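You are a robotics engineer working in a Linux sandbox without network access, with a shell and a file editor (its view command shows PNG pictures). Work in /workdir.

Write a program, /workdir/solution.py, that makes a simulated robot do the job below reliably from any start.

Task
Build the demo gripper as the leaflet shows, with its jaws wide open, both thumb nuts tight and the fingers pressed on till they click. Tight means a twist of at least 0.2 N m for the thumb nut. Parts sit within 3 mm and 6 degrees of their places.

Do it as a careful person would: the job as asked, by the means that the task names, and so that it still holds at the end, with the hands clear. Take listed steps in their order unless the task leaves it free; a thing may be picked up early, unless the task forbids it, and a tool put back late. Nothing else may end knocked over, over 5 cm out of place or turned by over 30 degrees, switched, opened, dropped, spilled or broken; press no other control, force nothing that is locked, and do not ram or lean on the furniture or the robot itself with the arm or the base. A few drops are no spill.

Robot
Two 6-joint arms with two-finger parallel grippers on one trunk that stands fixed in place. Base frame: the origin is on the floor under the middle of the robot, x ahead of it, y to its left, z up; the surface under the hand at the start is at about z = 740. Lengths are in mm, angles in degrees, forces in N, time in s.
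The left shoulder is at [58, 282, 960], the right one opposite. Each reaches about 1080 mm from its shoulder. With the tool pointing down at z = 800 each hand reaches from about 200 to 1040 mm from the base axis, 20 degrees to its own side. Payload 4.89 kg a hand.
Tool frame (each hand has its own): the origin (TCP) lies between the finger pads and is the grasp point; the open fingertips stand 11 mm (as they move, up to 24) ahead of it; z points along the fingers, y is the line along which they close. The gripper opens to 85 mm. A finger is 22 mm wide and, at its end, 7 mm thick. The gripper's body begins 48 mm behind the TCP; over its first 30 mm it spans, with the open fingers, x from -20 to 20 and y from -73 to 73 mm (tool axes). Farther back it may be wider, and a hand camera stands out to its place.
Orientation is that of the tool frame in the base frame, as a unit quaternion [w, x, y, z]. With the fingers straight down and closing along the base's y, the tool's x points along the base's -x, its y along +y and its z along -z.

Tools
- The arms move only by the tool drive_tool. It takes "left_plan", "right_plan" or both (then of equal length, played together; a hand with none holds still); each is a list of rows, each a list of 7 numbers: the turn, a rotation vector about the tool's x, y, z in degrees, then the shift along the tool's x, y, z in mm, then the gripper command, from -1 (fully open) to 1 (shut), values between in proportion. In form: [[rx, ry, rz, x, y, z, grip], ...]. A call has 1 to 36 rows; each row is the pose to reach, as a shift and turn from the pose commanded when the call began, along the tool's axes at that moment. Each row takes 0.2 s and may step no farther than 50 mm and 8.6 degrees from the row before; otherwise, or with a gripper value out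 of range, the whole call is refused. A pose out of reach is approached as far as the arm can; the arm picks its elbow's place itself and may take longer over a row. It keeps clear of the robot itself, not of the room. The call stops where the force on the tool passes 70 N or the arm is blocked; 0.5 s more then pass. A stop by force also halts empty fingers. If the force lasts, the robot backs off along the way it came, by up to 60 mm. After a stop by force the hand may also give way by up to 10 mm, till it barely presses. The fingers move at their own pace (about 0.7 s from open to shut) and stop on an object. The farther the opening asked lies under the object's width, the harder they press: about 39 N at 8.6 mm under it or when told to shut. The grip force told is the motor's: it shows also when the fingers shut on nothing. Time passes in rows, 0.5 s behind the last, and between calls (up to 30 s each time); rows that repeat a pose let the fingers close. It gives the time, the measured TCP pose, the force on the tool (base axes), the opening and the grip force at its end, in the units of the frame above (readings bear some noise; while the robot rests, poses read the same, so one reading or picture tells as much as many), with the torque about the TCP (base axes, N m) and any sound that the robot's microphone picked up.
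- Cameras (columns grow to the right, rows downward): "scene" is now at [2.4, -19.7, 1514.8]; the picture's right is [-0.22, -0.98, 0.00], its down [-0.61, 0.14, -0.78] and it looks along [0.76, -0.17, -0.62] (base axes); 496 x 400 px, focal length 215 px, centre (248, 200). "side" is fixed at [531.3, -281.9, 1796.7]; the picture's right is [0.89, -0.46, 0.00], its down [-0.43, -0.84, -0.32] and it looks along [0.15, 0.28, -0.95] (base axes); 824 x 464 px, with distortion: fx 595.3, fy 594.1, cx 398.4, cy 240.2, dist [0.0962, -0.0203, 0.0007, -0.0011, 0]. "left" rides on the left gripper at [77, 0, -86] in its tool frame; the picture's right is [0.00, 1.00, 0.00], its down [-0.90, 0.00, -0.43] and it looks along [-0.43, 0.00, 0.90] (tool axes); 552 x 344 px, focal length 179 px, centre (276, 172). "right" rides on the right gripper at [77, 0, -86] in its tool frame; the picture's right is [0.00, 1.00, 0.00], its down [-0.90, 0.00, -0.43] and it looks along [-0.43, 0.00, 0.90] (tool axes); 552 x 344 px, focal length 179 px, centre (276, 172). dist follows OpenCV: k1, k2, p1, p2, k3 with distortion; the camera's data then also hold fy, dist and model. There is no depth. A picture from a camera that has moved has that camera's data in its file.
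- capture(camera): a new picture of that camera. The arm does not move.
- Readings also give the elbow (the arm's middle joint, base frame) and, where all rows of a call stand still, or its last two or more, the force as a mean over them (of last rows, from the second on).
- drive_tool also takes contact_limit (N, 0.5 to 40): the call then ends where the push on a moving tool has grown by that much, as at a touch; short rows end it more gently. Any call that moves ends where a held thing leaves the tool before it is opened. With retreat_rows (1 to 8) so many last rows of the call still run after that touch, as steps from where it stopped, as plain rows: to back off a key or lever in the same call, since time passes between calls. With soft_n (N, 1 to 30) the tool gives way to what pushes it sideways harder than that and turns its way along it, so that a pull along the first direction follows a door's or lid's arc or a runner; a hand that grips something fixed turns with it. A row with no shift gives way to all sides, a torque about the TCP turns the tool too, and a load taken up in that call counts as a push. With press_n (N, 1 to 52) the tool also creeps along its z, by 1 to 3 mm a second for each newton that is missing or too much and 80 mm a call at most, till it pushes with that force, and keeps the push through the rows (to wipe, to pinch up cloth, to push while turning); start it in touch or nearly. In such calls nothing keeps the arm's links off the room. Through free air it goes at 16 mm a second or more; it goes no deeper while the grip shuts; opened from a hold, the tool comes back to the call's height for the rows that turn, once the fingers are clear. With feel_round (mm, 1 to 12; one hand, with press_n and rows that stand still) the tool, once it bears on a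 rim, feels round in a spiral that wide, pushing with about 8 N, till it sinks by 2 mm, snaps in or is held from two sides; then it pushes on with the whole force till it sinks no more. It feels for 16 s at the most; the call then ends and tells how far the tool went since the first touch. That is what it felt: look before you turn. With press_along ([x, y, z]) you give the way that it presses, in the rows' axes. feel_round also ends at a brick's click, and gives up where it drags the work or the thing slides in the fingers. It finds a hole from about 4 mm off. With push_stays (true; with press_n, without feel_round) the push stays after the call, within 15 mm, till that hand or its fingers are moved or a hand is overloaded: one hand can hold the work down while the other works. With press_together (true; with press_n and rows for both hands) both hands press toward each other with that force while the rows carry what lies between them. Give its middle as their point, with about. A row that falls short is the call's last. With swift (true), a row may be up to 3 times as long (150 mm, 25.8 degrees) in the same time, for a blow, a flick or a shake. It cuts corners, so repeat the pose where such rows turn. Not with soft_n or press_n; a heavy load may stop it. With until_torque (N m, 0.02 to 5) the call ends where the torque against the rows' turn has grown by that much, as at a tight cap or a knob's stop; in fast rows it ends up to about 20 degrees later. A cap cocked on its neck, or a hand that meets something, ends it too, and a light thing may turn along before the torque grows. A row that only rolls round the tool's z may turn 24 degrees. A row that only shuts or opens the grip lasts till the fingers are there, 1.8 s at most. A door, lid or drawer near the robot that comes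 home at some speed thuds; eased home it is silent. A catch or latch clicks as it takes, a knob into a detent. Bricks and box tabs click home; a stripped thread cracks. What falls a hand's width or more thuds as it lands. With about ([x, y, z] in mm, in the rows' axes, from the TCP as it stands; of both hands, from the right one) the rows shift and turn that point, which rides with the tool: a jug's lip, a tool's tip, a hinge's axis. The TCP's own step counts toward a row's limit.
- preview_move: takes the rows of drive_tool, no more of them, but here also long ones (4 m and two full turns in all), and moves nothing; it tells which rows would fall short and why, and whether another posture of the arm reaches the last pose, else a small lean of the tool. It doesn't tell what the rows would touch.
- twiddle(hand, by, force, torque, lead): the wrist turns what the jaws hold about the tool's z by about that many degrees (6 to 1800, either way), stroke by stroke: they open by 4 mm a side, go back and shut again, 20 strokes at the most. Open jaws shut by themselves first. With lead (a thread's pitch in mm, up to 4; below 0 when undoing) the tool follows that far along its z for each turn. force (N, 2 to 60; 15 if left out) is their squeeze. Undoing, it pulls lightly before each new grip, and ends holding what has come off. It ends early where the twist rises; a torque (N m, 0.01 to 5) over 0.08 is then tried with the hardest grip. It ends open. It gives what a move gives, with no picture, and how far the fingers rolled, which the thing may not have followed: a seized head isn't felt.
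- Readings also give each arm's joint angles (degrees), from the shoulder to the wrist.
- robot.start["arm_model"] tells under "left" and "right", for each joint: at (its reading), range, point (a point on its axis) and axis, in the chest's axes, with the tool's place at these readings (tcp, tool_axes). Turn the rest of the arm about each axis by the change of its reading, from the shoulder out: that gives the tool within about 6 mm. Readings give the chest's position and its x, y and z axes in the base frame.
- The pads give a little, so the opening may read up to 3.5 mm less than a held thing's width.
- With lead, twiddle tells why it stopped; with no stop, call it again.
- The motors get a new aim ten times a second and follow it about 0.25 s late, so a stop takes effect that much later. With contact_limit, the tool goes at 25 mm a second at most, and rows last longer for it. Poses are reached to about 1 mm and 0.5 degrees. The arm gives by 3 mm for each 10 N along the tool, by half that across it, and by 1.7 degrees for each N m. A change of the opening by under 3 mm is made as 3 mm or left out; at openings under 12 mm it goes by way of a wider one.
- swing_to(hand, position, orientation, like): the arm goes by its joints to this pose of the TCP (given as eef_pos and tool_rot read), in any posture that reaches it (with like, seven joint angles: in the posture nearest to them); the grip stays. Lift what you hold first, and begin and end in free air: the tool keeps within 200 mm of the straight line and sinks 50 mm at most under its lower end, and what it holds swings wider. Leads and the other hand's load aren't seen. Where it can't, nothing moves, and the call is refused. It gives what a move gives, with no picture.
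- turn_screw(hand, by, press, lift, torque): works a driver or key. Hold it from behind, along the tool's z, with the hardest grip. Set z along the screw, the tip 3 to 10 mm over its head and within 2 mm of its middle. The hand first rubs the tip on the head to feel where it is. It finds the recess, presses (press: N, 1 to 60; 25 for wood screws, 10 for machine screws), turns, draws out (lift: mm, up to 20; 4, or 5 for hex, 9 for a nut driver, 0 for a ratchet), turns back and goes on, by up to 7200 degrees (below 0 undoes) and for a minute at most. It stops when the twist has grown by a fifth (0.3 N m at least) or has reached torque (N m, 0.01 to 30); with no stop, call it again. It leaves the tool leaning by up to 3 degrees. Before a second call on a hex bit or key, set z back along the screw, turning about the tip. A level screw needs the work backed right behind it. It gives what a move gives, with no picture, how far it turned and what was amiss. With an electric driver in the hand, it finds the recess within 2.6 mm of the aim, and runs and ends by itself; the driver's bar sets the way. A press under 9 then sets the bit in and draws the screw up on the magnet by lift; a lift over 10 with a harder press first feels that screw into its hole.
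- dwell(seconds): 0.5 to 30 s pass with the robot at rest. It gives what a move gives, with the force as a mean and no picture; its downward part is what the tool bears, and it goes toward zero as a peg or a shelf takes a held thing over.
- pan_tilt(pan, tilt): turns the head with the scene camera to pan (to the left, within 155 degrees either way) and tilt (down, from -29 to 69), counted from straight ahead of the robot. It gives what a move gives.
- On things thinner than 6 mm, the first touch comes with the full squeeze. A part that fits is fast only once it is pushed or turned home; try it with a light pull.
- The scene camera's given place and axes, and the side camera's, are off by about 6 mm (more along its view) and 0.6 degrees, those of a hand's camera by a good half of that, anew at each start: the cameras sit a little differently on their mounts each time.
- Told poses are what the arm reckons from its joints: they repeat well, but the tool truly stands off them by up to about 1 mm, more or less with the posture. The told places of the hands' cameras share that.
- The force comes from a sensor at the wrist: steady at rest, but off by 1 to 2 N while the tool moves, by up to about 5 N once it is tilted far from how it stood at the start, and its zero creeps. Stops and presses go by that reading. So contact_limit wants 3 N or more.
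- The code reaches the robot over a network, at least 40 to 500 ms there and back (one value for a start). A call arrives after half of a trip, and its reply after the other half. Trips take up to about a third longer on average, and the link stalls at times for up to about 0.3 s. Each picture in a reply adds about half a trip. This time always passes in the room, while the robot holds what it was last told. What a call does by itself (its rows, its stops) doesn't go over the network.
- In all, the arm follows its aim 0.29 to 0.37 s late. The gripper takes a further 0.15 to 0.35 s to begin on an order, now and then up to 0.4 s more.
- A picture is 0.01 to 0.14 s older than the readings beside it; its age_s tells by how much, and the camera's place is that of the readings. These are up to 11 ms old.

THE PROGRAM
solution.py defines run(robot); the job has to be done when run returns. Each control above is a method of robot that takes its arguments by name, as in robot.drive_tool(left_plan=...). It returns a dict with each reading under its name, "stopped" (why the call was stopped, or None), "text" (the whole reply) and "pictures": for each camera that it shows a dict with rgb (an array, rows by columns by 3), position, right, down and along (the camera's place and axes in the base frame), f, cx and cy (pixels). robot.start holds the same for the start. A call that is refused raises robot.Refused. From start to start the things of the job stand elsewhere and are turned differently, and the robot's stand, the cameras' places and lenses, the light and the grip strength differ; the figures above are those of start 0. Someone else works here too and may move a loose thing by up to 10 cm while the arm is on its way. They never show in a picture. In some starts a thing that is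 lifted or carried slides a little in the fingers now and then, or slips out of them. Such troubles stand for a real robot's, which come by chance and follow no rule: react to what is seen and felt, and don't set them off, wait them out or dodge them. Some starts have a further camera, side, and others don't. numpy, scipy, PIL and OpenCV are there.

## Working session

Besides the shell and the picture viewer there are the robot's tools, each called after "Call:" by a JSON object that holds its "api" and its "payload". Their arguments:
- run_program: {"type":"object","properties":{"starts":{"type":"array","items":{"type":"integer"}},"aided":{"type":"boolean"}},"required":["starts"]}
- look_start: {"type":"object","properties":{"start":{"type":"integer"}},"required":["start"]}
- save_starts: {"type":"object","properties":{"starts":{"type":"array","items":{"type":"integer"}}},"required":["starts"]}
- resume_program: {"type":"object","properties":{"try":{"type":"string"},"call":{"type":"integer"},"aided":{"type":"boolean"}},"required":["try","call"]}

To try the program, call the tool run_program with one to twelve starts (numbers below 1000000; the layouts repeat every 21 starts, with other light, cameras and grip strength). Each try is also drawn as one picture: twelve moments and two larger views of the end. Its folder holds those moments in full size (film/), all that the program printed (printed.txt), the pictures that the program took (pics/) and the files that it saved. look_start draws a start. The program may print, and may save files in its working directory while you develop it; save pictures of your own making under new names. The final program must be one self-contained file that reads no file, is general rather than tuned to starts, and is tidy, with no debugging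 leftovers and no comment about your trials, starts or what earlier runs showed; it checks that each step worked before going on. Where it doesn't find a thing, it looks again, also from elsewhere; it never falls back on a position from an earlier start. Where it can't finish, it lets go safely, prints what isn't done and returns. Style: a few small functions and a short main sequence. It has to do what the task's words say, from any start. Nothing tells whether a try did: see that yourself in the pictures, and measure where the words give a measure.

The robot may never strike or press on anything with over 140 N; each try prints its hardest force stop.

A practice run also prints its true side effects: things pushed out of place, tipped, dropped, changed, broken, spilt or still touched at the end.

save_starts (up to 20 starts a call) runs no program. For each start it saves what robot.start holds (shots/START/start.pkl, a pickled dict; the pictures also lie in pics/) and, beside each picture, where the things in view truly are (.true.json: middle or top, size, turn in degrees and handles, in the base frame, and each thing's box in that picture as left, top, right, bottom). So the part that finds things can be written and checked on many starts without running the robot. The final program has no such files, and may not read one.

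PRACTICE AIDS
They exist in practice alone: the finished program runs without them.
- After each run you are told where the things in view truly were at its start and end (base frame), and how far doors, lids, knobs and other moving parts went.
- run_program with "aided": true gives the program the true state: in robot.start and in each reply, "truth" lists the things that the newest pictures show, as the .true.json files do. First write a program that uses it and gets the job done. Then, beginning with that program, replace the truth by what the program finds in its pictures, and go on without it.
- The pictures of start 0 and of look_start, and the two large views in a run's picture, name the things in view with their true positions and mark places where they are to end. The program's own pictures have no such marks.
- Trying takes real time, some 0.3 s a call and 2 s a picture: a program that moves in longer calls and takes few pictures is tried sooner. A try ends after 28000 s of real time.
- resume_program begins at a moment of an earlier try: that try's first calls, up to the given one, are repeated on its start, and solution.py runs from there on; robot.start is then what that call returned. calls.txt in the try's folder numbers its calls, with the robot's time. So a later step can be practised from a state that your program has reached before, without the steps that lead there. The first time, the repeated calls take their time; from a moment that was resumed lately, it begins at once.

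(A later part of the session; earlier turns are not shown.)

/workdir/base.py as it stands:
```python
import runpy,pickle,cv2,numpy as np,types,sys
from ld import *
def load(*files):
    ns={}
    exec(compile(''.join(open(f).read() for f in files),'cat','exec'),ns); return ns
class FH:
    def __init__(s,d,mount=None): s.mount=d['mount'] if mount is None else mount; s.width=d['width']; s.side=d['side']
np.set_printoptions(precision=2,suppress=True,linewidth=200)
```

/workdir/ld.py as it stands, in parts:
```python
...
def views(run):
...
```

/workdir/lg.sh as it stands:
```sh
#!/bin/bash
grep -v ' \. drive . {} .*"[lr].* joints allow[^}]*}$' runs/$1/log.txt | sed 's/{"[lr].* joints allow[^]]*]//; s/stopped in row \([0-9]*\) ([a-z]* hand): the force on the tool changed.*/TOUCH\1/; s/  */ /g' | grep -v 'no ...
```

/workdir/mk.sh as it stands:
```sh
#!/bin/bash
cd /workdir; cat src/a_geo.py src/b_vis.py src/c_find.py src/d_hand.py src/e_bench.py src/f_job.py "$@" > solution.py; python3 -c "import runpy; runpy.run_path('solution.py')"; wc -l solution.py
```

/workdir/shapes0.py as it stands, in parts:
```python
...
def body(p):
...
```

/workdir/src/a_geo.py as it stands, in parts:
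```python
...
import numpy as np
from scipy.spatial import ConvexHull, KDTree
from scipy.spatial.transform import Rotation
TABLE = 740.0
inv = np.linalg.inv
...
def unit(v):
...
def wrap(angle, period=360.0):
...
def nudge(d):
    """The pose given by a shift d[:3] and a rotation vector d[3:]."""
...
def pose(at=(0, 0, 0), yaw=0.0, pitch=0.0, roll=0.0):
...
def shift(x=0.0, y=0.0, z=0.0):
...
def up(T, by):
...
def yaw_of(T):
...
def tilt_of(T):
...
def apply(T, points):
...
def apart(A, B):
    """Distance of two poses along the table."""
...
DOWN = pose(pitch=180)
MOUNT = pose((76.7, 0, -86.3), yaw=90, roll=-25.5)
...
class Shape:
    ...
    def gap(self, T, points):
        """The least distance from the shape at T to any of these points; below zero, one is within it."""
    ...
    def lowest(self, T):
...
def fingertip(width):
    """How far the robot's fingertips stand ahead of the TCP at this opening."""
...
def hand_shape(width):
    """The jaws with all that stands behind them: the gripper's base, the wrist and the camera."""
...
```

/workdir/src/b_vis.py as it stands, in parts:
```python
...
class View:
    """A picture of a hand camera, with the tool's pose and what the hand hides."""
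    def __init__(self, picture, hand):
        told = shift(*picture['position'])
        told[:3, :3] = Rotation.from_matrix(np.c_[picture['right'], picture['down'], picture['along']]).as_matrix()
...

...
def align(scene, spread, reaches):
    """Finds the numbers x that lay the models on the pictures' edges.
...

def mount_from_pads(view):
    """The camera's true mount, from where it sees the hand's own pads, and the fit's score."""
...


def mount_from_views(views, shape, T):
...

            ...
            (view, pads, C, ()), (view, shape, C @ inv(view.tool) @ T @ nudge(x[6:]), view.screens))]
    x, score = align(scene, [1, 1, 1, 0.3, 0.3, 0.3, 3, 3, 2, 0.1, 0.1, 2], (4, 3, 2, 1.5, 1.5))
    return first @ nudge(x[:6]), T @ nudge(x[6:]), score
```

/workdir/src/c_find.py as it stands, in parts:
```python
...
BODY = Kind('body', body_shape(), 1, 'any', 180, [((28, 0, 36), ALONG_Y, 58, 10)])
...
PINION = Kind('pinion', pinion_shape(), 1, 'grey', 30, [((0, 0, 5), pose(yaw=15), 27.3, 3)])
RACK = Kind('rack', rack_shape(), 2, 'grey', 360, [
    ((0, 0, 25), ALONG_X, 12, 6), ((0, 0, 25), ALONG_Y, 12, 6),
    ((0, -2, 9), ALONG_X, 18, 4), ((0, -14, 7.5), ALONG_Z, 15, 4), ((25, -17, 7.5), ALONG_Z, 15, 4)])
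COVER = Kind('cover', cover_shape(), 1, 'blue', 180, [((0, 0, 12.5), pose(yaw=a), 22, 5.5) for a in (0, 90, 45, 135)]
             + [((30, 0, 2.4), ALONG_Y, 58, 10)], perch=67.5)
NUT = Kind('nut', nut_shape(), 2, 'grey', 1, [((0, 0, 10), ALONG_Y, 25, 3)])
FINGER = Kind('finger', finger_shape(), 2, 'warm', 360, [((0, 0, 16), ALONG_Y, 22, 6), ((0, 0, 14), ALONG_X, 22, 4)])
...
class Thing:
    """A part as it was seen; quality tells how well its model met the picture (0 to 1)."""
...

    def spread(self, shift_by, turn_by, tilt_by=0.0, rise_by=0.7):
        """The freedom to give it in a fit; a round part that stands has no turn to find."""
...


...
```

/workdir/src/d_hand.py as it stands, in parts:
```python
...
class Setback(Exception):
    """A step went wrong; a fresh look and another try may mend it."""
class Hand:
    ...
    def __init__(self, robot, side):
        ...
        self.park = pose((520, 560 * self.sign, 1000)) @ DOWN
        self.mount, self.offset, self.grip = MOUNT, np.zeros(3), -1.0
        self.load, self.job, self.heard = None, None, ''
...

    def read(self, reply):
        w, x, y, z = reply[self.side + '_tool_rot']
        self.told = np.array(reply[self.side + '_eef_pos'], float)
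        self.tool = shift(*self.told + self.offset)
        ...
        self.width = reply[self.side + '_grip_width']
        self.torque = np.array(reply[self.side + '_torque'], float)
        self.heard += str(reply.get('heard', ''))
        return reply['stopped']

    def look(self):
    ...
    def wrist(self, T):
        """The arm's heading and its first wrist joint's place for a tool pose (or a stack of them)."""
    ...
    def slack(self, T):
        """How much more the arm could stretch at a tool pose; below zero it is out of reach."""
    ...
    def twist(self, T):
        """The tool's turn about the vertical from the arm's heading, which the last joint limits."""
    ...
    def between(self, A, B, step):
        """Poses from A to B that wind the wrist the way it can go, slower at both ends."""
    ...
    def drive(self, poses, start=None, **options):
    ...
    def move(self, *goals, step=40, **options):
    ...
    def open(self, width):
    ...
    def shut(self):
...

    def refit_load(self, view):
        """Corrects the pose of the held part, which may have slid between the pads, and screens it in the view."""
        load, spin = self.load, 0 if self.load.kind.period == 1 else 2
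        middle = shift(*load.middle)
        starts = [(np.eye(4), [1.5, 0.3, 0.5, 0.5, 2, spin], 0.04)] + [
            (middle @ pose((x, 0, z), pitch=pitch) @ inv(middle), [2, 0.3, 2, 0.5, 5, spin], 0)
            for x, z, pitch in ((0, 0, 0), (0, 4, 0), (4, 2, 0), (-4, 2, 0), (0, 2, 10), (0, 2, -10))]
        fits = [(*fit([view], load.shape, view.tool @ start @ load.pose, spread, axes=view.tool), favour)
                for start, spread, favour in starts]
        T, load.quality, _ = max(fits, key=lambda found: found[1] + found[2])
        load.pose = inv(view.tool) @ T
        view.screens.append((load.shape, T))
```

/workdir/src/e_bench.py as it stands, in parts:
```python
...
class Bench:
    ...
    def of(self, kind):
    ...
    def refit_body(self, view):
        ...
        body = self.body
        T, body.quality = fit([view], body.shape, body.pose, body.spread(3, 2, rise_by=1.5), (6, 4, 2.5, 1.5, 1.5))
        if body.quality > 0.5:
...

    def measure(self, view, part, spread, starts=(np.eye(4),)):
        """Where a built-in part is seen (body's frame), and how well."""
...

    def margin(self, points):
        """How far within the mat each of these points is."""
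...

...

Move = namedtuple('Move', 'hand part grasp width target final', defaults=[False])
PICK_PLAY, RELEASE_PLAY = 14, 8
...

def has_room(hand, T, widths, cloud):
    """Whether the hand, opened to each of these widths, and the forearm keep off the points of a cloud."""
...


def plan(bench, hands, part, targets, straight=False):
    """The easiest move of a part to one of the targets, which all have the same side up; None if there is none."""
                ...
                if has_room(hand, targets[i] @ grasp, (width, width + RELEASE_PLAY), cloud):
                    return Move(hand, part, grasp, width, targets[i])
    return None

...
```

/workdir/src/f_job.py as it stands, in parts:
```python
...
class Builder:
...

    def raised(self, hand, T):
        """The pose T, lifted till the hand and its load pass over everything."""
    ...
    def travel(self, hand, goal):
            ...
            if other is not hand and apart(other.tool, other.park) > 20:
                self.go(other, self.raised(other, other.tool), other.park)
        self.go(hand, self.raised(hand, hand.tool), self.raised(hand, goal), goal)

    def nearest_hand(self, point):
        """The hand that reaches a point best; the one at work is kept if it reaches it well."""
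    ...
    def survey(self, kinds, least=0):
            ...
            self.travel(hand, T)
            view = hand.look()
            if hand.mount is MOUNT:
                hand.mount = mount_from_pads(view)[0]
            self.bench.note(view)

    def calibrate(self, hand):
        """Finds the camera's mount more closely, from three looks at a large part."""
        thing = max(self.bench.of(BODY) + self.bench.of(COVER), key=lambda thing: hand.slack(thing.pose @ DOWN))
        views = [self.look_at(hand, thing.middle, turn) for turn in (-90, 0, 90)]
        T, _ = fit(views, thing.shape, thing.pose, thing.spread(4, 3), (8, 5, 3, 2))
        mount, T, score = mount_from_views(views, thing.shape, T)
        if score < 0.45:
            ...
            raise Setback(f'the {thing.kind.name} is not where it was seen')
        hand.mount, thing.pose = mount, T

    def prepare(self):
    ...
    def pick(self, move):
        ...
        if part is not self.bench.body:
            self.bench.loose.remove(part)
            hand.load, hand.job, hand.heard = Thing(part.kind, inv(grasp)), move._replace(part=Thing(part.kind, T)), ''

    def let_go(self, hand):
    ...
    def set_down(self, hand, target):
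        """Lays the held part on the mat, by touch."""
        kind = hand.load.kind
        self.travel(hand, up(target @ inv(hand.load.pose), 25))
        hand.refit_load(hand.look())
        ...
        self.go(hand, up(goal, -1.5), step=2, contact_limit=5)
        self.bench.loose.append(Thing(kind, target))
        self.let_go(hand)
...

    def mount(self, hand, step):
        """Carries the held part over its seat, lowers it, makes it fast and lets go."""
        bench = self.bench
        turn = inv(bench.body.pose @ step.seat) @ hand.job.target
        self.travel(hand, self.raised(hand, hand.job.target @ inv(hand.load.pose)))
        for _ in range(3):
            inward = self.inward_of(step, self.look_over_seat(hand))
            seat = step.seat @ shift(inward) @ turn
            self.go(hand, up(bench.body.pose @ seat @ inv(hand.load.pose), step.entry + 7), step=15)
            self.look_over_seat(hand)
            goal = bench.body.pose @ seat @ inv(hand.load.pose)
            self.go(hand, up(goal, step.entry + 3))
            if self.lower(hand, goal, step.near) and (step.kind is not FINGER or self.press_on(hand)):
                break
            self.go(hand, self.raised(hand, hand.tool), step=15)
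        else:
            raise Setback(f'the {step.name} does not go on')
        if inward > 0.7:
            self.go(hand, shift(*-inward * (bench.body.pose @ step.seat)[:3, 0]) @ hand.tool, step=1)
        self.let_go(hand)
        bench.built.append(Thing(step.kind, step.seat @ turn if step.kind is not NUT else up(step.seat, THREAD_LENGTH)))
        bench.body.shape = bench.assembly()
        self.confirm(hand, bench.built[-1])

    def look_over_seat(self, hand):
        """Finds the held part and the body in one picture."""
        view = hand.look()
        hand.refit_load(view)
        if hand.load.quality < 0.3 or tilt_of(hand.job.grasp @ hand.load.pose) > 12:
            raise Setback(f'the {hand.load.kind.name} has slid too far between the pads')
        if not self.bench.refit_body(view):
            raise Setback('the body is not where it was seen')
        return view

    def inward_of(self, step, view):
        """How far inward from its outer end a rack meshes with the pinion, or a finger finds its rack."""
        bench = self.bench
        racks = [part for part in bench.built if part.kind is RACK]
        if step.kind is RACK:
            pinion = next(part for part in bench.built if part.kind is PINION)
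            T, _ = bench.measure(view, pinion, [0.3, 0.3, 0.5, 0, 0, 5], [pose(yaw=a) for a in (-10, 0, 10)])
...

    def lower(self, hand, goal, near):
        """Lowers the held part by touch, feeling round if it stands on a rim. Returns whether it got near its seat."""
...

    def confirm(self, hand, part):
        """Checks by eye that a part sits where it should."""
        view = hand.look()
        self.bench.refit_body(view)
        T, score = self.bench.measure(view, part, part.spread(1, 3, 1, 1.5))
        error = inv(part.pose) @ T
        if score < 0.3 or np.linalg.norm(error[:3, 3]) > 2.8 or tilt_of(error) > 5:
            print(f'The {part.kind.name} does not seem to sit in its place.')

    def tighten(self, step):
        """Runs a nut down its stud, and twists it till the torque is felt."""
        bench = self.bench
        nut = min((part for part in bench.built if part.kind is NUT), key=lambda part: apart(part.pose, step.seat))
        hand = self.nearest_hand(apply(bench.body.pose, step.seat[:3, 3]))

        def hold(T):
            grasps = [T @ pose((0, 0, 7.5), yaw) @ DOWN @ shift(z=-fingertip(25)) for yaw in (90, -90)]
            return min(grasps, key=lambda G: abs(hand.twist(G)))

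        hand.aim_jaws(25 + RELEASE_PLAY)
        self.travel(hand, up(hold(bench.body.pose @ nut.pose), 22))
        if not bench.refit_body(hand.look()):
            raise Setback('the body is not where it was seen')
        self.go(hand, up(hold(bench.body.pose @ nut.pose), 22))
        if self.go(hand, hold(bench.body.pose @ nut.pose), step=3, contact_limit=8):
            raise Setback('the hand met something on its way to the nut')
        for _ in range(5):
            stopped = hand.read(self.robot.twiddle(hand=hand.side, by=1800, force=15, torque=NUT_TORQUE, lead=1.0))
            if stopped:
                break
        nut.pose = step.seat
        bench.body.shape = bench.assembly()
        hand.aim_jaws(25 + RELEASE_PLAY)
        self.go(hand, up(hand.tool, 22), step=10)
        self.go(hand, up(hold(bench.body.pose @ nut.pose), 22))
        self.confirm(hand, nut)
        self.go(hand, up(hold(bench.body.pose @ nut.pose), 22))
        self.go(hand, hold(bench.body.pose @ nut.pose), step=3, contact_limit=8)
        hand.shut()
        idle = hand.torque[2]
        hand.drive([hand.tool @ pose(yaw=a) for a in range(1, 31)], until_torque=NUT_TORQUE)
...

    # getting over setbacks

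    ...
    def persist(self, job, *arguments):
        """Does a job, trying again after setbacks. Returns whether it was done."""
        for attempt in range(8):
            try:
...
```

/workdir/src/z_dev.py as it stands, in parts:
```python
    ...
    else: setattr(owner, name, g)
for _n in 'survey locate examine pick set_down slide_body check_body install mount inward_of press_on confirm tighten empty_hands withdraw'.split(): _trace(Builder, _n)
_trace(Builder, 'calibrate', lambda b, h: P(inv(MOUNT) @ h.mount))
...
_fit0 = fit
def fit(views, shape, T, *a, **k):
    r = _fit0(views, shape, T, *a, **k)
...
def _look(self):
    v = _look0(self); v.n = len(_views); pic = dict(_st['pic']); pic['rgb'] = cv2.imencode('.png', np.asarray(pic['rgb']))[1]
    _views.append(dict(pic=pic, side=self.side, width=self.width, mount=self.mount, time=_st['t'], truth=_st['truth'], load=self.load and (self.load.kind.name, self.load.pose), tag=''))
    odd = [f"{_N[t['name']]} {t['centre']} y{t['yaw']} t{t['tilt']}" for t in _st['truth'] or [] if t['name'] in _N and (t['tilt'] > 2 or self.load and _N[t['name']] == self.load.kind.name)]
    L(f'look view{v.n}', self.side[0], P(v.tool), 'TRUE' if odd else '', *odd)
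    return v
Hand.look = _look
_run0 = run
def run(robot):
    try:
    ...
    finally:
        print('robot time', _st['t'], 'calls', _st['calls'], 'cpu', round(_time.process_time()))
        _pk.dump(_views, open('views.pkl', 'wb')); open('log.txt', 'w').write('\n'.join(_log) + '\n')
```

View /workdir/v/s.png

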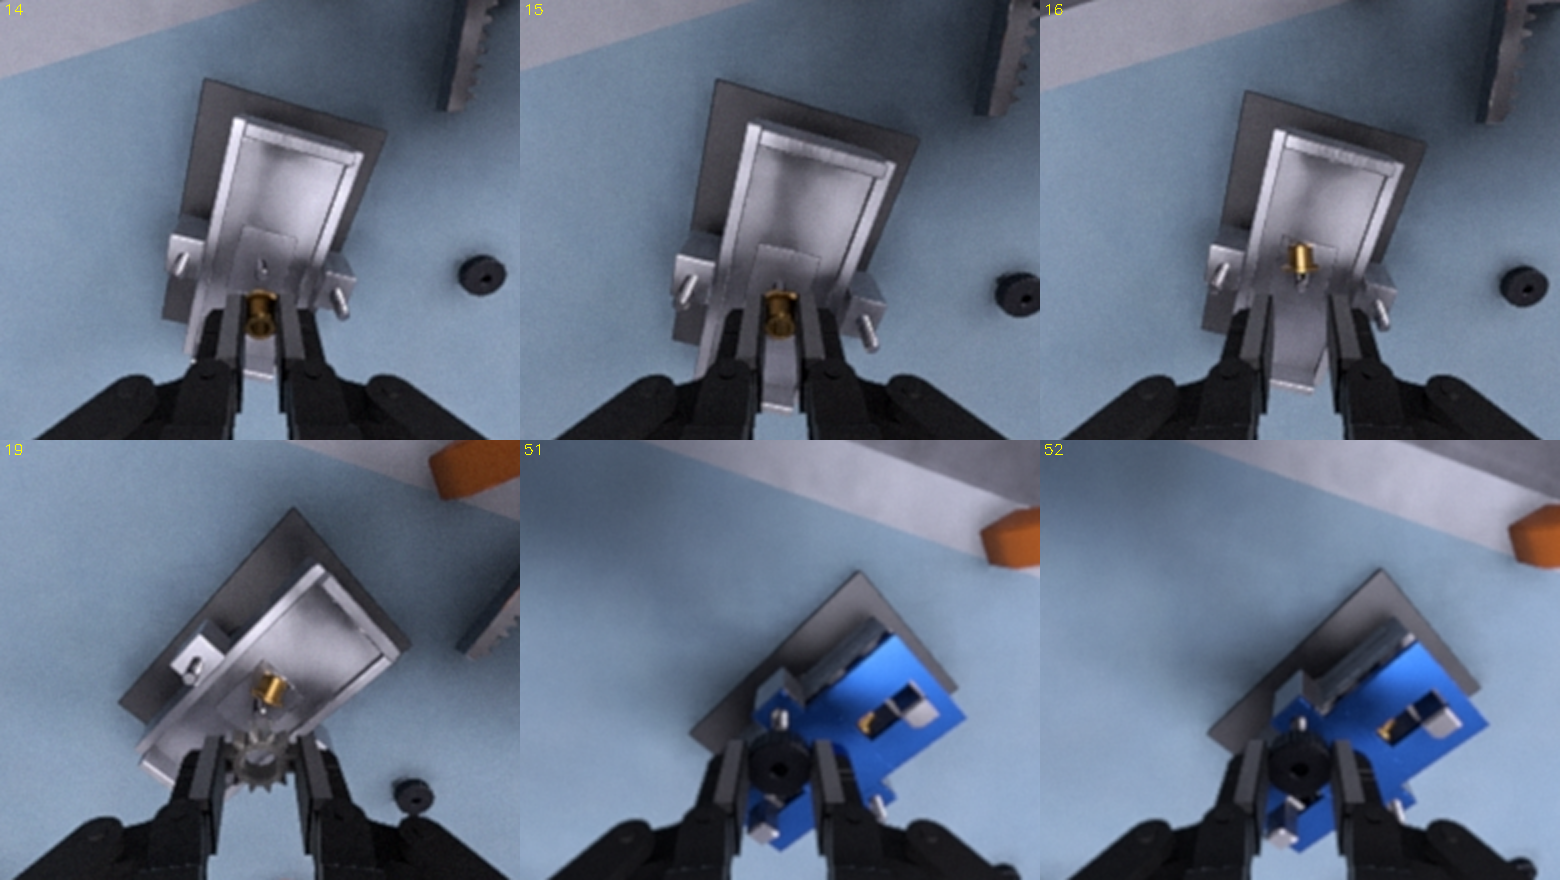

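```bash
cd /workdir && grep -n -B2 'SETBACK the .* slipped' runs/011_start11/log.txt | sed 's/{"[lr].* joints allow[^]]*]//' | cut -c1-250; grep -h -B1 -A1 'left the tool' runs/010_start2[124]/printed.txt | cut -c1-220
cat > s1.py <<'E'
from base import *
globals().update(load('src/a_geo.py','src/b_vis.py','src/c_find.py','x0.py'))
for run in sorted(r[5:] for r in glob.glob('runs/010*')):
    V=views(run); out=[]
    for i,d in enumerate(V):
        if d['tag'].endswith('held') and d['width']>5:
            k=d['tag'].split()[0]; v=View(d['pic'],FH(d)); p=V[i-1]; vp=View(p['pic'],FH(p))
            def get(dd,vv):
                c=[t for t in dd['truth'] if NAMES.get(t['name'])==k]
                return min(c,key=lambda t:np.linalg.norm(np.array(t['centre'][:2])-vv.tool[:2,3])) if c else None
            a,b=get(p,vp),get(d,v)
            if not(a and b): continue
            dl=apply(inv(v.tool),b['centre'])-apply(inv(up(vp.tool,-45)),a['centre'])
            if np.abs(dl).max()>2.5 or b['tilt']>1.5: out.append(f"{k} {dl.round(1)} tilt {b['tilt']} dyaw {b['yaw']-a['yaw']}")
    print(run,out)
E
python3 s1.py
```

```text
257- 211.5 #101   mount . left cover
258- 214.3 #102      . drive l {} at [796.9, 233.8, 865.0] F [-0.5, 1.5, 0.0] M [-0.2, -0.04, 0.01] w 0.0 stopped in row 11 (left hand): the held thing left the tool; the commanded pose is now the measured one , 'heard': 'thud', 'stopped in row 11 (l
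259: 214.3 #102     !! SETBACK the cover slipped out of the left hand
--
339- 280.9 #135   mount . left first thumb nut
340- 283.0 #136      . drive l {} at [779.3, 151.6, 865.1] F [0.6, 1.7, -0.9] M [-0.25, 0.09, 0.01] w 0.0 stopped in row 7 (left hand): the held thing left the tool; the commanded pose is now the measured one , 'stopped in row 7 (left hand)': 'the he
341: 283.0 #136     !! SETBACK the nut slipped out of the left hand
--
463- 731.8 #196   set_down . left [800.0 240.0 755.0] r[-31.3 177.3   0. ]
464- 733.4 #197      . drive l {} at [830.4, 234.7, 850.9] F [-0.7, 0.9, -0.6] M [-0.1, -0.1, 0.01] w 0.0 stopped in row 5 (left hand): the held thing left the tool; the commanded pose is now the measured one , 'stopped in row 5 (left hand)': 'the he
465: 733.4 #197     !! SETBACK the nut slipped out of the left hand
--
534- 824.1 #235   set_down . left [793.9 284.3 752.4] r[99.6  8.7 76.6]
535- 828.7 #236      . drive l {} at [801.5, 278.4, 797.1] F [-0.4, 1.4, -0.1] M [-0.17, -0.07, 0.02] w 0.0 stopped in row 20 (left hand): the held thing left the tool; the commanded pose is now the measured one , 'stopped in row 20 (left hand)': 'th
536: 828.7 #236     !! SETBACK the nut slipped out of the left hand
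== cover [802. 221.] 90.9
   t=99.7 left stopped=stopped in row 1 (left hand): the held thing left the tool; the commanded pose is now the  F=[ 0.3  0.4 -0.3] w=0.0 :: 
   widths 22.1 [20.8, 0.0] held [-2.8 0.0 -2.5] r[-0.1  1.7 -1.6] 0.17
--
== nut [ 880. -184.] 145.5
   t=157.4 right stopped=stopped in row 6 (right hand): the held thing left the tool; the commanded pose is now the F=[1.3 0.3 0.7] w=0.0 :: heard: thud
   widths 25.2 [25.2, 25.2, 0.0] held [-0.0 0.9 -0.5] r[-1.1 -0.   0. ] 0.22
--
== rack [817.64  70.44] 66.6
   t=77.2 left stopped=stopped in row 5 (left hand): the held thing left the tool; the commanded pose is now the  F=[-0.3 -0.3 -0.3] w=0.0 :: 
   widths 12.0 [12.0, 0.0] held [0.0 -1.6 0.8] r[ 0.7  0.  -0.1] 0.08
--
== pinion [645.  76.] 67.9
   t=79.3 left stopped=stopped in row 6 (left hand): the held thing left the tool; the commanded pose is now the  F=[ 0.  -0.2 -0.4] w=0.0 :: heard: thud
   widths 27.4 [27.4, 0.0] held [-0.1 -0.1 0.5] r[ 0.1 -0.  -0.5] 0.24
010_start21 []
010_start22 []
010_start23 []
010_start24 []
010_start25 []
010_start26 []
010_start27 []
010_start28 ['finger [-0.8 -0.3  3.6] tilt 1 dyaw 0.0']
010_start29 []
010_start30 []
010_start31 []
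010_start32 []
```

```bash
cd /workdir && python3 - <<'E'
s=open('src/b_vis.py').read()
s=s.replace("told = shift(*picture['position'])","told = shift(*picture['position'] + hand.bias)")
a=s.index('def fit(views'); b=s.index('def mount_from_pads')
s=s[:a]+'''def fit(views, shape, T, spread, reaches=(4, 2.5, 1.5, 1.5), screens=(), pivot=None):
    """Refines the pose T of a shape; spread holds the likely shifts and turns in the pivot's axes."""
    if pivot is None:
        pivot = shift(*apply(T, shape.middle))
    after = inv(pivot) @ T
    sights = [(view, inv(view.camera) @ pivot, [*view.screens, *screens]) for view in views]
    x, score = align(lambda x: [(view, shape, before @ nudge(x) @ after, hiders) for view, before, hiders in sights],
                     spread, reaches)
    return pivot @ nudge(x) @ after, score


def best_fit(views, shape, starts, spread, **options):
    """The best of the fits from several starts; the first start wins a near tie."""
    fits = [fit(views, shape, T, spread, **options) for T in starts]
    return max(fits, key=lambda found: found[1] + 0.03 * (found is fits[0]))


'''+s[b:]
s=s.replace("3, 3, 2, 0.1, 0.1, 2]","3, 3, 2, 0, 0, 2]")
open('src/b_vis.py','w').write(s)

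s=open('src/c_find.py').read()
s=s.replace("def spread(self, shift_by, turn_by, tilt_by=0.0, rise_by=0.7):","def spread(self, shift_by, turn_by, tilt_by=0.0, rise_by=0.0):")
open('src/c_find.py','w').write(s)

s=open('src/d_hand.py').read()
s=s.replace("self.mount, self.offset, self.grip = MOUNT, np.zeros(3), -1.0","self.mount, self.bias, self.offset, self.grip = MOUNT, np.zeros(3), np.zeros(3), -1.0")
s=s.replace("self.told = np.array(reply[self.side + '_eef_pos'], float)","self.told = reply[self.side + '_eef_pos'] + self.bias")
s=s.replace("        self.torque = np.array(reply[self.side + '_torque'], float)\n","")
a=s.index('    def refit_load')
s=s[:a]+'''    def refit_load(self, view):
        """Corrects the pose of the held part if it has sunk or swung between the pads, and screens it in the view.

        One picture cannot tell how far off a small part is, so that is only free to sink.
        """
        load, pinch = self.load, view.tool @ shift(z=fingertip(self.width) - 5)
        T = view.tool @ load.pose
        starts = [up(pinch @ pose(pitch=swing) @ inv(pinch) @ T, -sunk) for sunk in (0, 3, 6) for swing in (0, -9, 9)]
        spread = [0, 0, 2, 0, 3, 0] if load.kind.round else [1, 0.3, 2, 0.3, 4, 1]
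        found, load.quality = best_fit([view], load.shape, starts, spread, pivot=pinch)
        if np.linalg.norm(apply(found - T, load.shape.corners), axis=1).max() > 1:
            load.pose = inv(view.tool) @ found
        view.screens.append((load.shape, view.tool @ load.pose))
'''
open('src/d_hand.py','w').write(s)

s=open('src/e_bench.py').read()
s=s.replace("body.spread(3, 2, rise_by=1.5)","body.spread(3, 2)")
a=s.index('    def measure(self'); b=s.index('    def margin')
s=s[:a]+'''    def measure(self, view, part, spread, offsets):
        """Where a built-in part is seen (body's frame) and how well; the search begins at these offsets from its pose."""
        B = self.body.pose
        T, score = best_fit([view], part.shape, [B @ part.pose @ offset for offset in offsets], spread,
                            screens=[(self.assembly(without=part), B)], pivot=B @ part.pose)
        return inv(B) @ T, score

'''+s[b:]
s=s.replace("Move = namedtuple('Move', 'hand part grasp width target final', defaults=[False])","Move = namedtuple('Move', 'cost hand part grasp width target final', defaults=[False])")
s=s.replace("return Move(hand, part, grasp, width, targets[i])","return Move(cost, hand, part, grasp, width, targets[i])")
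a=s.index('def has_room'); b=s.index('def plan(')
s=s[:a]+'''def has_room(hand, T, widths, cloud, margin=1.5):
    """Whether the hand, opened to each of these widths, and the forearm keep off the points of a cloud."""
    joint = hand.wrist(T)[1]
    arm = [apply(T, (0, 0, -242)), *(joint + d * unit(hand.root - joint) for d in (0, 60, 120, 180, 240))]
    near = cloud[np.linalg.norm(cloud - T[:3, 3], axis=1) < 220]
    return (all(hand_shape(width).gap(T, near) > margin for width in widths)
            and all(np.linalg.norm(cloud - point, axis=1).min(initial=99) > 68 + margin for point in arm))


def carrying_path(hand, goal, cloud):
    """Poses that take the held part to a goal, each only as high as it takes to pass well over everything."""
    load, width, poses = hand.load, hand.job.width, []
    for T in [hand.tool, *hand.between(hand.tool, goal, 25)]:
        T = up(T, max(0, TABLE + 12 - min(hand_shape(width).lowest(T), load.shape.lowest(T @ load.pose))))
        while load.shape.gap(T @ load.pose, cloud) < 12 or not has_room(hand, T, [width], cloud, 10):
            T = up(T, 4)
        poses.append(T)
    heights = maximum_filter1d([T[2, 3] for T in poses], 5)
    return [up(T, z - T[2, 3]) for T, z in zip(poses, heights)]


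'''+s[b:]
open('src/e_bench.py','w').write(s)
s=open('src/a_geo.py').read()
s=s.replace("from scipy.spatial import","from scipy.ndimage import maximum_filter1d\nfrom scipy.spatial import")
open('src/a_geo.py','w').write(s)

s=open('src/f_job.py').read()
a=s.index('    def raised(self'); b=s.index('    def nearest_hand')
s=s[:a]+'''    def raised(self, T):
        """The tool pose T, lifted till an empty hand passes over everything."""
        return up(T, max(0, self.bench.ceiling - hand_shape(20).lowest(T)))

    def travel(self, hand, goal):
        """Takes an empty hand over everything to a goal, once the other hand is out of the way."""
        for other in self.hands:
            if other is not hand and apart(other.tool, other.park) > 20:
                self.go(other, self.raised(other.tool), other.park)
        self.go(hand, self.raised(hand.tool), self.raised(goal), goal)

    def carry(self, hand, target):
        """Takes the held part to a little above a target pose."""
        self.go(hand, *carrying_path(hand, target @ inv(hand.load.pose), self.bench.cloud()))

'''+s[b:]
s=s.replace("self.raised(hand, ","self.raised(")
s=s.replace('''        T, _ = fit(views, thing.shape, thing.pose, thing.spread(4, 3), (8, 5, 3, 2))
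''','''        T, _ = fit(views, thing.shape, thing.pose, thing.spread(4, 3, rise_by=2), (8, 5, 3, 2))
''')
s=s.replace("        hand.mount, thing.pose = mount, T\n","""        hand.mount, thing.pose = mount, up(T, TABLE - T[2, 3])
        hand.bias[2] += TABLE - T[2, 3]
""")
s=s.replace('''        thing = max(self.bench.of(BODY) + self.bench.of(COVER), key=lambda thing: hand.slack(thing.pose @ DOWN))
''','''        thing = max(self.bench.of(BODY) + self.bench.of(COVER), key=lambda thing: min(hand.slack(thing.pose @ DOWN), -60))
''')
s=s.replace('''            self.bench.loose.remove(part)
            hand.load, hand.job, hand.heard = Thing(part.kind, inv(grasp)), move._replace(part=Thing(part.kind, T)), ''
''','''            view = hand.look()
            part.pose, _ = fit([view], part.shape, T, part.spread(1.5, 2), screens=others)
            self.bench.loose.remove(part)
            hand.load, hand.job, hand.heard = Thing(part.kind, inv(view.tool) @ part.pose), move, ''
''')
a=s.index("        kind = hand.load.kind\n        self.travel"); b=s.index("        self.bench.loose.append(Thing(kind, target))")
s=s[:a]+'''        self.carry(hand, target)
        hand.refit_load(hand.look())
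        goal = target @ inv(hand.load.pose)
        self.go(hand, up(goal, max(10, hand.tool[2, 3] - goal[2, 3])), up(goal, 10))
        self.go(hand, up(goal, -1.5), step=2, contact_limit=5)
'''+s[b:].replace("Thing(kind, target)","Thing(hand.load.kind, target)",1)
a=s.index('    def mount(self'); b=s.index('    def lower(self')
s=s[:a]+'''    def mount(self, hand, step):
        """Carries the held part over its seat, lowers it, makes it fast and lets go."""
        bench = self.bench
        seat = inv(bench.body.pose) @ hand.job.target
        entrance = step.seat @ shift(self.inward_of(step)) @ inv(step.seat) @ seat
        for _ in range(3):
            self.carry(hand, bench.body.pose @ entrance)
            self.look_over_seat(hand)
            goal = bench.body.pose @ entrance @ inv(hand.load.pose)
            self.go(hand, up(goal, max(step.entry + 8, hand.tool[2, 3] - goal[2, 3])), up(goal, step.entry + 8), step=15)
            if self.lower(hand, goal, step.near) and (step.kind is not FINGER or self.press_on(hand)):
                break
        else:
            raise Setback(f'the {step.name} does not go on')
        outward = (bench.body.pose @ seat @ inv(hand.load.pose) - hand.tool)[:2, 3]
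        if step.kind in (RACK, FINGER) and np.linalg.norm(outward) > 1.2:
            self.go(hand, shift(*outward) @ hand.tool, step=1)
        self.let_go(hand)
        bench.built.append(Thing(step.kind, up(step.seat, THREAD_LENGTH) if step.kind is NUT else seat))
        bench.body.shape = bench.assembly()
        self.confirm(hand, bench.built[-1])

    def look_over_seat(self, hand):
        """Finds the held part and the body in one picture."""
        view = hand.look()
        hand.refit_load(view)
        if hand.load.quality < 0.3 or tilt_of(hand.job.grasp @ hand.load.pose) > 12:
            raise Setback(f'the {hand.load.kind.name} has slid too far between the pads')
        if not self.bench.refit_body(view):
            raise Setback('the body is not where it was seen')

    def inward_of(self, step):
        """How far inward from its outer end the first rack meshes with the pinion's teeth."""
        last = self.bench.built[-1] if self.bench.built else None
        if step.kind is not RACK or last.kind is not PINION:
            return 0
        turn = wrap(yaw_of(last.pose), 30)
        return max(0, PINION_RADIUS * np.radians(turn + 30 * (turn < -4.5)))

'''+s[b:]
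a=s.index('    def confirm(self'); b=s.index('    # getting over setbacks')
s=s[:a]+'''    def confirm(self, hand, part):
        """Checks by eye that a part sits where it should."""
        view = hand.look()
        self.bench.refit_body(view)
        offsets = [pose(yaw=a) for a in (0, -10, 10)] if part.kind is PINION else [shift(z=z) for z in (0, 3, 6)]
        T, score = self.bench.measure(view, part, part.spread(0 if part.kind.round else 1, 4, 1, 2), offsets)
        error = inv(part.pose) @ T
        if score < 0.42 or np.linalg.norm(error[:3, 3]) > 2.5 or tilt_of(error) > 5:
            print(f'The {part.kind.name} does not seem to sit in its place: {score:.2f}.')
        if part.kind is PINION:
            part.pose = part.pose @ pose(yaw=yaw_of(error))

    def tighten(self, step):
        """Runs a nut down its stud and twists it till the torque is felt."""
        bench = self.bench
        nut = min((part for part in bench.built if part.kind is NUT), key=lambda part: apart(part.pose, step.seat))
        hand = self.nearest_hand(apply(bench.body.pose, step.seat[:3, 3]))
        for _ in range(7):
            height = self.reach_for_nut(hand, nut) - step.seat[2, 3]
            if height < 1.5:
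                hand.shut()
                tight = hand.drive([hand.tool @ pose(yaw=1.5 * i) for i in range(1, 31)], until_torque=NUT_TORQUE)
                if 'torque grew' in (tight or ''):
                    self.let_go(hand)
                    nut.pose, bench.body.shape = step.seat, bench.assembly()
                    return
            turn = float(np.clip(360 * (height + 1), 360, 1800))
            hand.read(self.robot.twiddle(hand=hand.side, by=turn, force=15, torque=NUT_TORQUE, lead=1.0))
        raise Setback(f'the {step.name} does not get tight')

    def reach_for_nut(self, hand, nut):
        """Sets the open jaws around a nut on its stud, clear of the cover's knob. Returns the nut's height."""
        def grasp():
            T = self.bench.body.pose @ nut.pose
            return min((T @ pose((0, 0, 7.5), yaw) @ DOWN @ shift(z=-fingertip(25)) for yaw in (110, -70)),
                       key=lambda G: abs(hand.twist(G)))

        hand.open(25 + RELEASE_PLAY)
        self.travel(hand, up(grasp(), 22))
        view = hand.look()
        if not self.bench.refit_body(view):
            raise Setback('the body is not where it was seen')
        nut.pose, _ = self.bench.measure(view, nut, [0, 0, 2, 0, 0, 0], [shift(z=z) for z in (0, -3, -6, 3)])
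        self.go(hand, up(grasp(), 22))
        if self.go(hand, grasp(), step=3, contact_limit=8):
            raise Setback('the hand met something on its way to the nut')
        return nut.pose[2, 3]

'''+s[b:]
open('src/f_job.py','w').write(s)

s=open('src/z_dev.py').read()
s=s.replace("mount inward_of press_on confirm tighten","mount press_on confirm tighten reach_for_nut")
s=s.replace('''    L(f'look view{v.n}', self.side[0], P(v.tool), 'TRUE' if odd else '', *odd)
''','''    if self.load and _st['truth']:
        c = [t for t in _st['truth'] if _N.get(t['name']) == self.load.kind.name]
        if c: odd.append('INHAND ' + str(min((apply(inv(v.tool), t['centre']) - self.load.middle for t in c), key=np.linalg.norm).round(1)))
    L(f'look view{v.n}', self.side[0], P(v.tool), 'TRUE' if odd else '', *odd)
''').replace("mount=self.mount, time","mount=self.mount, bias=self.bias.copy(), body=_st['b'].bench.body and _st['b'].bench.body.pose, built=[(p.kind.name, p.pose) for p in _st['b'].bench.built], time")
s=s.replace("_run0 = run\n",'''_init0 = Builder.__init__
def _init(self, robot): _st['b'] = self; _init0(self, robot)
Builder.__init__ = _init
_lose0 = Builder.lose_load
def _lose(self, hand):
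    kind = hand.load.kind
    try: _lose0(self, hand)
    except Setback:
        d = apart(hand.tool, self.bench.body.pose)
        print('DROP', kind.name, 'after', round(_st['t'] - _st.get('tp', 0), 1), 'tool z', round(hand.tool[2, 3]), 'from body', round(d))
        if d < 130:
            self.let_go(hand)
            for turn in (-135, -45, 45, 135):
                self.look_at(hand, self.bench.body.middle, turn); _views[-1]['tag'] = 'drop ' + kind.name
            B = self.bench.body.pose
            print('   now', [(apply(inv(B), t['centre']).round().tolist(), t['tilt']) for t in _st['truth'] or [] if _N.get(t['name']) == kind.name])
        raise
Builder.lose_load = _lose
_pick0 = Builder.pick
def _pick(self, move): _pick0(self, move); _st['tp'] = _st['t']; _st['picks'] = _st.get('picks', 0) + 1
Builder.pick = _pick
_run0 = run
''').replace("'cpu', round","'picks', _st.get('picks'), 'cpu', round")
open('src/z_dev.py','w').write(s)
s=open('base.py').read()
s=s.replace("s.side=d['side']","s.side=d['side']; s.bias=d.get('bias',np.zeros(3))")
open('base.py','w').write(s)
E
sed -i 's/for attempt in range(8):/for attempt in range(5):/' src/f_job.py; ./mk.sh src/z_dev.py
```

```text
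1480 solution.py
```

Call:
{"api": "run_program", "payload": {"starts": [11,0,1,8], "aided": true}}

```text
start 11: the program ran to its end; ended at 1083 s after 362 calls; force stops 0; side effects: gripper finger1 on the floor; picture: runs/012_start11/film.png
truly, at the start (base frame, mm): gripper body middle [725.0, 32.0, 779.0], turned 151.0 degrees; flanged bush middle [732.0, 351.0, 746.0], turned 49.0 degrees; pinion gear middle [801.0, 221.0, 745.0], turned -41.0 degrees; jaw rack middle [649.0, 278.0, 759.0], turned -79.0 degrees; jaw rack middle [650.0, 162.0, 759.0], turned -13.0 degrees; gripper cover middle [843.0, 363.0, 750.0], turned -60.0 degrees; thumb nut middle [782.0, 160.0, 747.0], turned 150.0 degrees; gripper finger middle [597.0, 97.0, 771.0], turned 137.0 degrees; thumb nut middle [691.0, -197.0, 747.0], turned 99.0 degrees; gripper finger middle [911.0, 108.0, 771.0], turned -98.0 degrees
truly, at the end (base frame, mm): gripper body middle [727.0, 29.0, 779.0], turned 157.0 degrees; flanged bush middle [728.0, 28.0, 792.0], turned 128.0 degrees; pinion gear middle [728.0, 28.0, 793.0], turned 69.0 degrees; jaw rack middle [736.0, 33.0, 802.0], turned 157.0 degrees; jaw rack middle [721.0, 23.0, 802.0], turned -23.0 degrees; gripper cover middle [727.0, 29.0, 809.0], turned -23.0 degrees; thumb nut middle [713.0, -5.0, 812.0], turned 161.0 degrees; gripper finger middle [597.0, 95.0, 771.0], turned 139.0 degrees; thumb nut middle [742.0, 63.0, 813.0], turned 65.0 degrees; gripper finger middle [306.0, 31.0, 12.0], turned 20.0 degrees
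Setback: the body is not where it was seen
Setback: the body is not where it was seen
Setback: the left hand fell short of its goal
Setback: the left hand fell short of its goal
Setback: the left hand fell short of its goal
Setback: the left hand fell short of its goal
Setback: the left hand fell short of its goal
Not done: fitting the first finger, fitting the second finger
robot time 1082.9 calls 362 picks 13 cpu 62

start 0: the program ran to its end; ended at 1633 s after 605 calls; force stops 0; side effects: none; picture: runs/012_start0/film.png
truly, at the start (base frame, mm): gripper body middle [687.0, -35.0, 779.0], turned -111.0 degrees; flanged bush middle [933.0, -61.0, 746.0], turned 104.0 degrees; pinion gear middle [656.0, 256.0, 745.0], turned 140.0 degrees; jaw rack middle [652.0, 122.0, 759.0], turned -132.0 degrees; jaw rack middle [829.0, -32.0, 759.0], turned -114.0 degrees; gripper cover middle [802.0, 221.0, 750.0], turned -169.0 degrees; thumb nut middle [880.0, -184.0, 747.0], turned 82.0 degrees; gripper finger middle [827.0, -120.0, 771.0], turned 160.0 degrees; thumb nut middle [756.0, -340.0, 747.0], turned 36.0 degrees; gripper finger middle [875.0, 50.0, 771.0], turned 141.0 degrees
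truly, at the end (base frame, mm): gripper body middle [680.0, -56.0, 779.0], turned -120.0 degrees; flanged bush middle [680.0, -56.0, 792.0], turned 102.0 degrees; pinion gear middle [681.0, -55.0, 793.0], turned 100.0 degrees; jaw rack middle [686.0, -32.0, 802.0], turned -121.0 degrees; jaw rack middle [676.0, -77.0, 802.0], turned 60.0 degrees; gripper cover middle [681.0, -56.0, 809.0], turned 60.0 degrees; thumb nut middle [648.0, -37.0, 812.0], turned 66.0 degrees; gripper finger middle [658.0, -94.0, 836.0], turned 61.0 degrees; thumb nut middle [712.0, -74.0, 812.0], turned 23.0 degrees; gripper finger middle [704.0, -16.0, 836.0], turned -120.0 degrees
Setback: the right hand fell short of its goal
Setback: the body is not where it was seen
Setback: the left hand fell short of its goal
Setback: no finger was found
Setback: no finger was found
Not done: fitting the first finger, fitting the second finger
robot time 1632.8 calls 605 picks 11 cpu 125

start 1: the program ran to its end; ended at 1037 s after 354 calls; force stops 0; side effects: none; picture: runs/012_start1/film.png
truly, at the start (base frame, mm): gripper body middle [865.0, -63.0, 779.0], turned -11.0 degrees; flanged bush middle [725.0, -35.0, 746.0], turned -16.0 degrees; pinion gear middle [717.0, 184.0, 745.0], turned 124.0 degrees; jaw rack middle [702.0, -140.0, 759.0], turned 115.0 degrees; jaw rack middle [843.0, 76.0, 759.0], turned 28.0 degrees; gripper cover middle [984.0, 265.0, 750.0], turned -23.0 degrees; thumb nut middle [695.0, -258.0, 747.0], turned 94.0 degrees; gripper finger middle [640.0, 7.0, 771.0], turned 93.0 degrees; thumb nut middle [818.0, -200.0, 747.0], turned -13.0 degrees; gripper finger middle [893.0, -238.0, 771.0], turned 89.0 degrees
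truly, at the end (base frame, mm): gripper body middle [856.0, -104.0, 779.0], turned -18.0 degrees; flanged bush middle [856.0, -104.0, 792.0], turned -3.0 degrees; pinion gear middle [856.0, -104.0, 793.0], turned 133.0 degrees; jaw rack middle [881.0, -105.0, 802.0], turned 162.0 degrees; jaw rack middle [832.0, -104.0, 802.0], turned -18.0 degrees; gripper cover middle [856.0, -104.0, 809.0], turned -18.0 degrees; thumb nut middle [845.0, -140.0, 812.0], turned 85.0 degrees; gripper finger middle [641.0, 4.0, 771.0], turned 95.0 degrees; thumb nut middle [868.0, -69.0, 812.0], turned -50.0 degrees; gripper finger middle [902.0, -119.0, 836.0], turned 162.0 degrees
Setback: the right hand fell short of its goal
Setback: the body is not where it was seen
Setback: the right hand fell short of its goal
Setback: the body is not where it was seen
Setback: the body is not where it was seen
Not done: fitting the first finger, fitting the second finger
robot time 1037.3 calls 354 picks 15 cpu 67

start 8: the program ran to its end; ended at 1019 s after 352 calls; force stops 0; side effects: none; picture: runs/012_start8/film.png
truly, at the start (base frame, mm): gripper body middle [839.0, 90.0, 779.0], turned -84.0 degrees; flanged bush middle [934.0, 185.0, 746.0], turned 171.0 degrees; pinion gear middle [747.0, 331.0, 745.0], turned -144.0 degrees; jaw rack middle [690.0, 290.0, 759.0], turned -84.0 degrees; jaw rack middle [712.0, 185.0, 759.0], turned 10.0 degrees; gripper cover middle [902.0, 338.0, 750.0], turned -3.0 degrees; thumb nut middle [905.0, -153.0, 747.0], turned 91.0 degrees; gripper finger middle [841.0, -59.0, 771.0], turned -95.0 degrees; thumb nut middle [949.0, 52.0, 747.0], turned -4.0 degrees; gripper finger middle [884.0, -228.0, 771.0], turned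 -66.0 degrees
truly, at the end (base frame, mm): gripper body middle [860.0, 136.0, 779.0], turned -51.0 degrees; flanged bush middle [860.0, 136.0, 792.0], turned -116.0 degrees; pinion gear middle [859.0, 137.0, 794.0], turned -50.0 degrees; jaw rack middle [872.0, 133.0, 802.0], turned 129.0 degrees; jaw rack middle [846.0, 142.0, 802.0], turned -51.0 degrees; gripper cover middle [860.0, 137.0, 809.0], turned -51.0 degrees; thumb nut middle [831.0, 113.0, 812.0], turned 109.0 degrees; gripper finger middle [741.0, -80.0, 771.0], turned -156.0 degrees; thumb nut middle [889.0, 160.0, 812.0], turned 42.0 degrees; gripper finger middle [881.0, 111.0, 836.0], turned 128.0 degrees
Setback: the left hand fell short of its goal
Setback: the left hand fell short of its goal
Setback: the body is not where it was seen
Setback: the body is not where it was seen
Setback: the body is not where it was seen
Setback: the body is not where it was seen
Not done: fitting the first finger, fitting the second finger
robot time 1018.6 calls 352 picks 17 cpu 60
```

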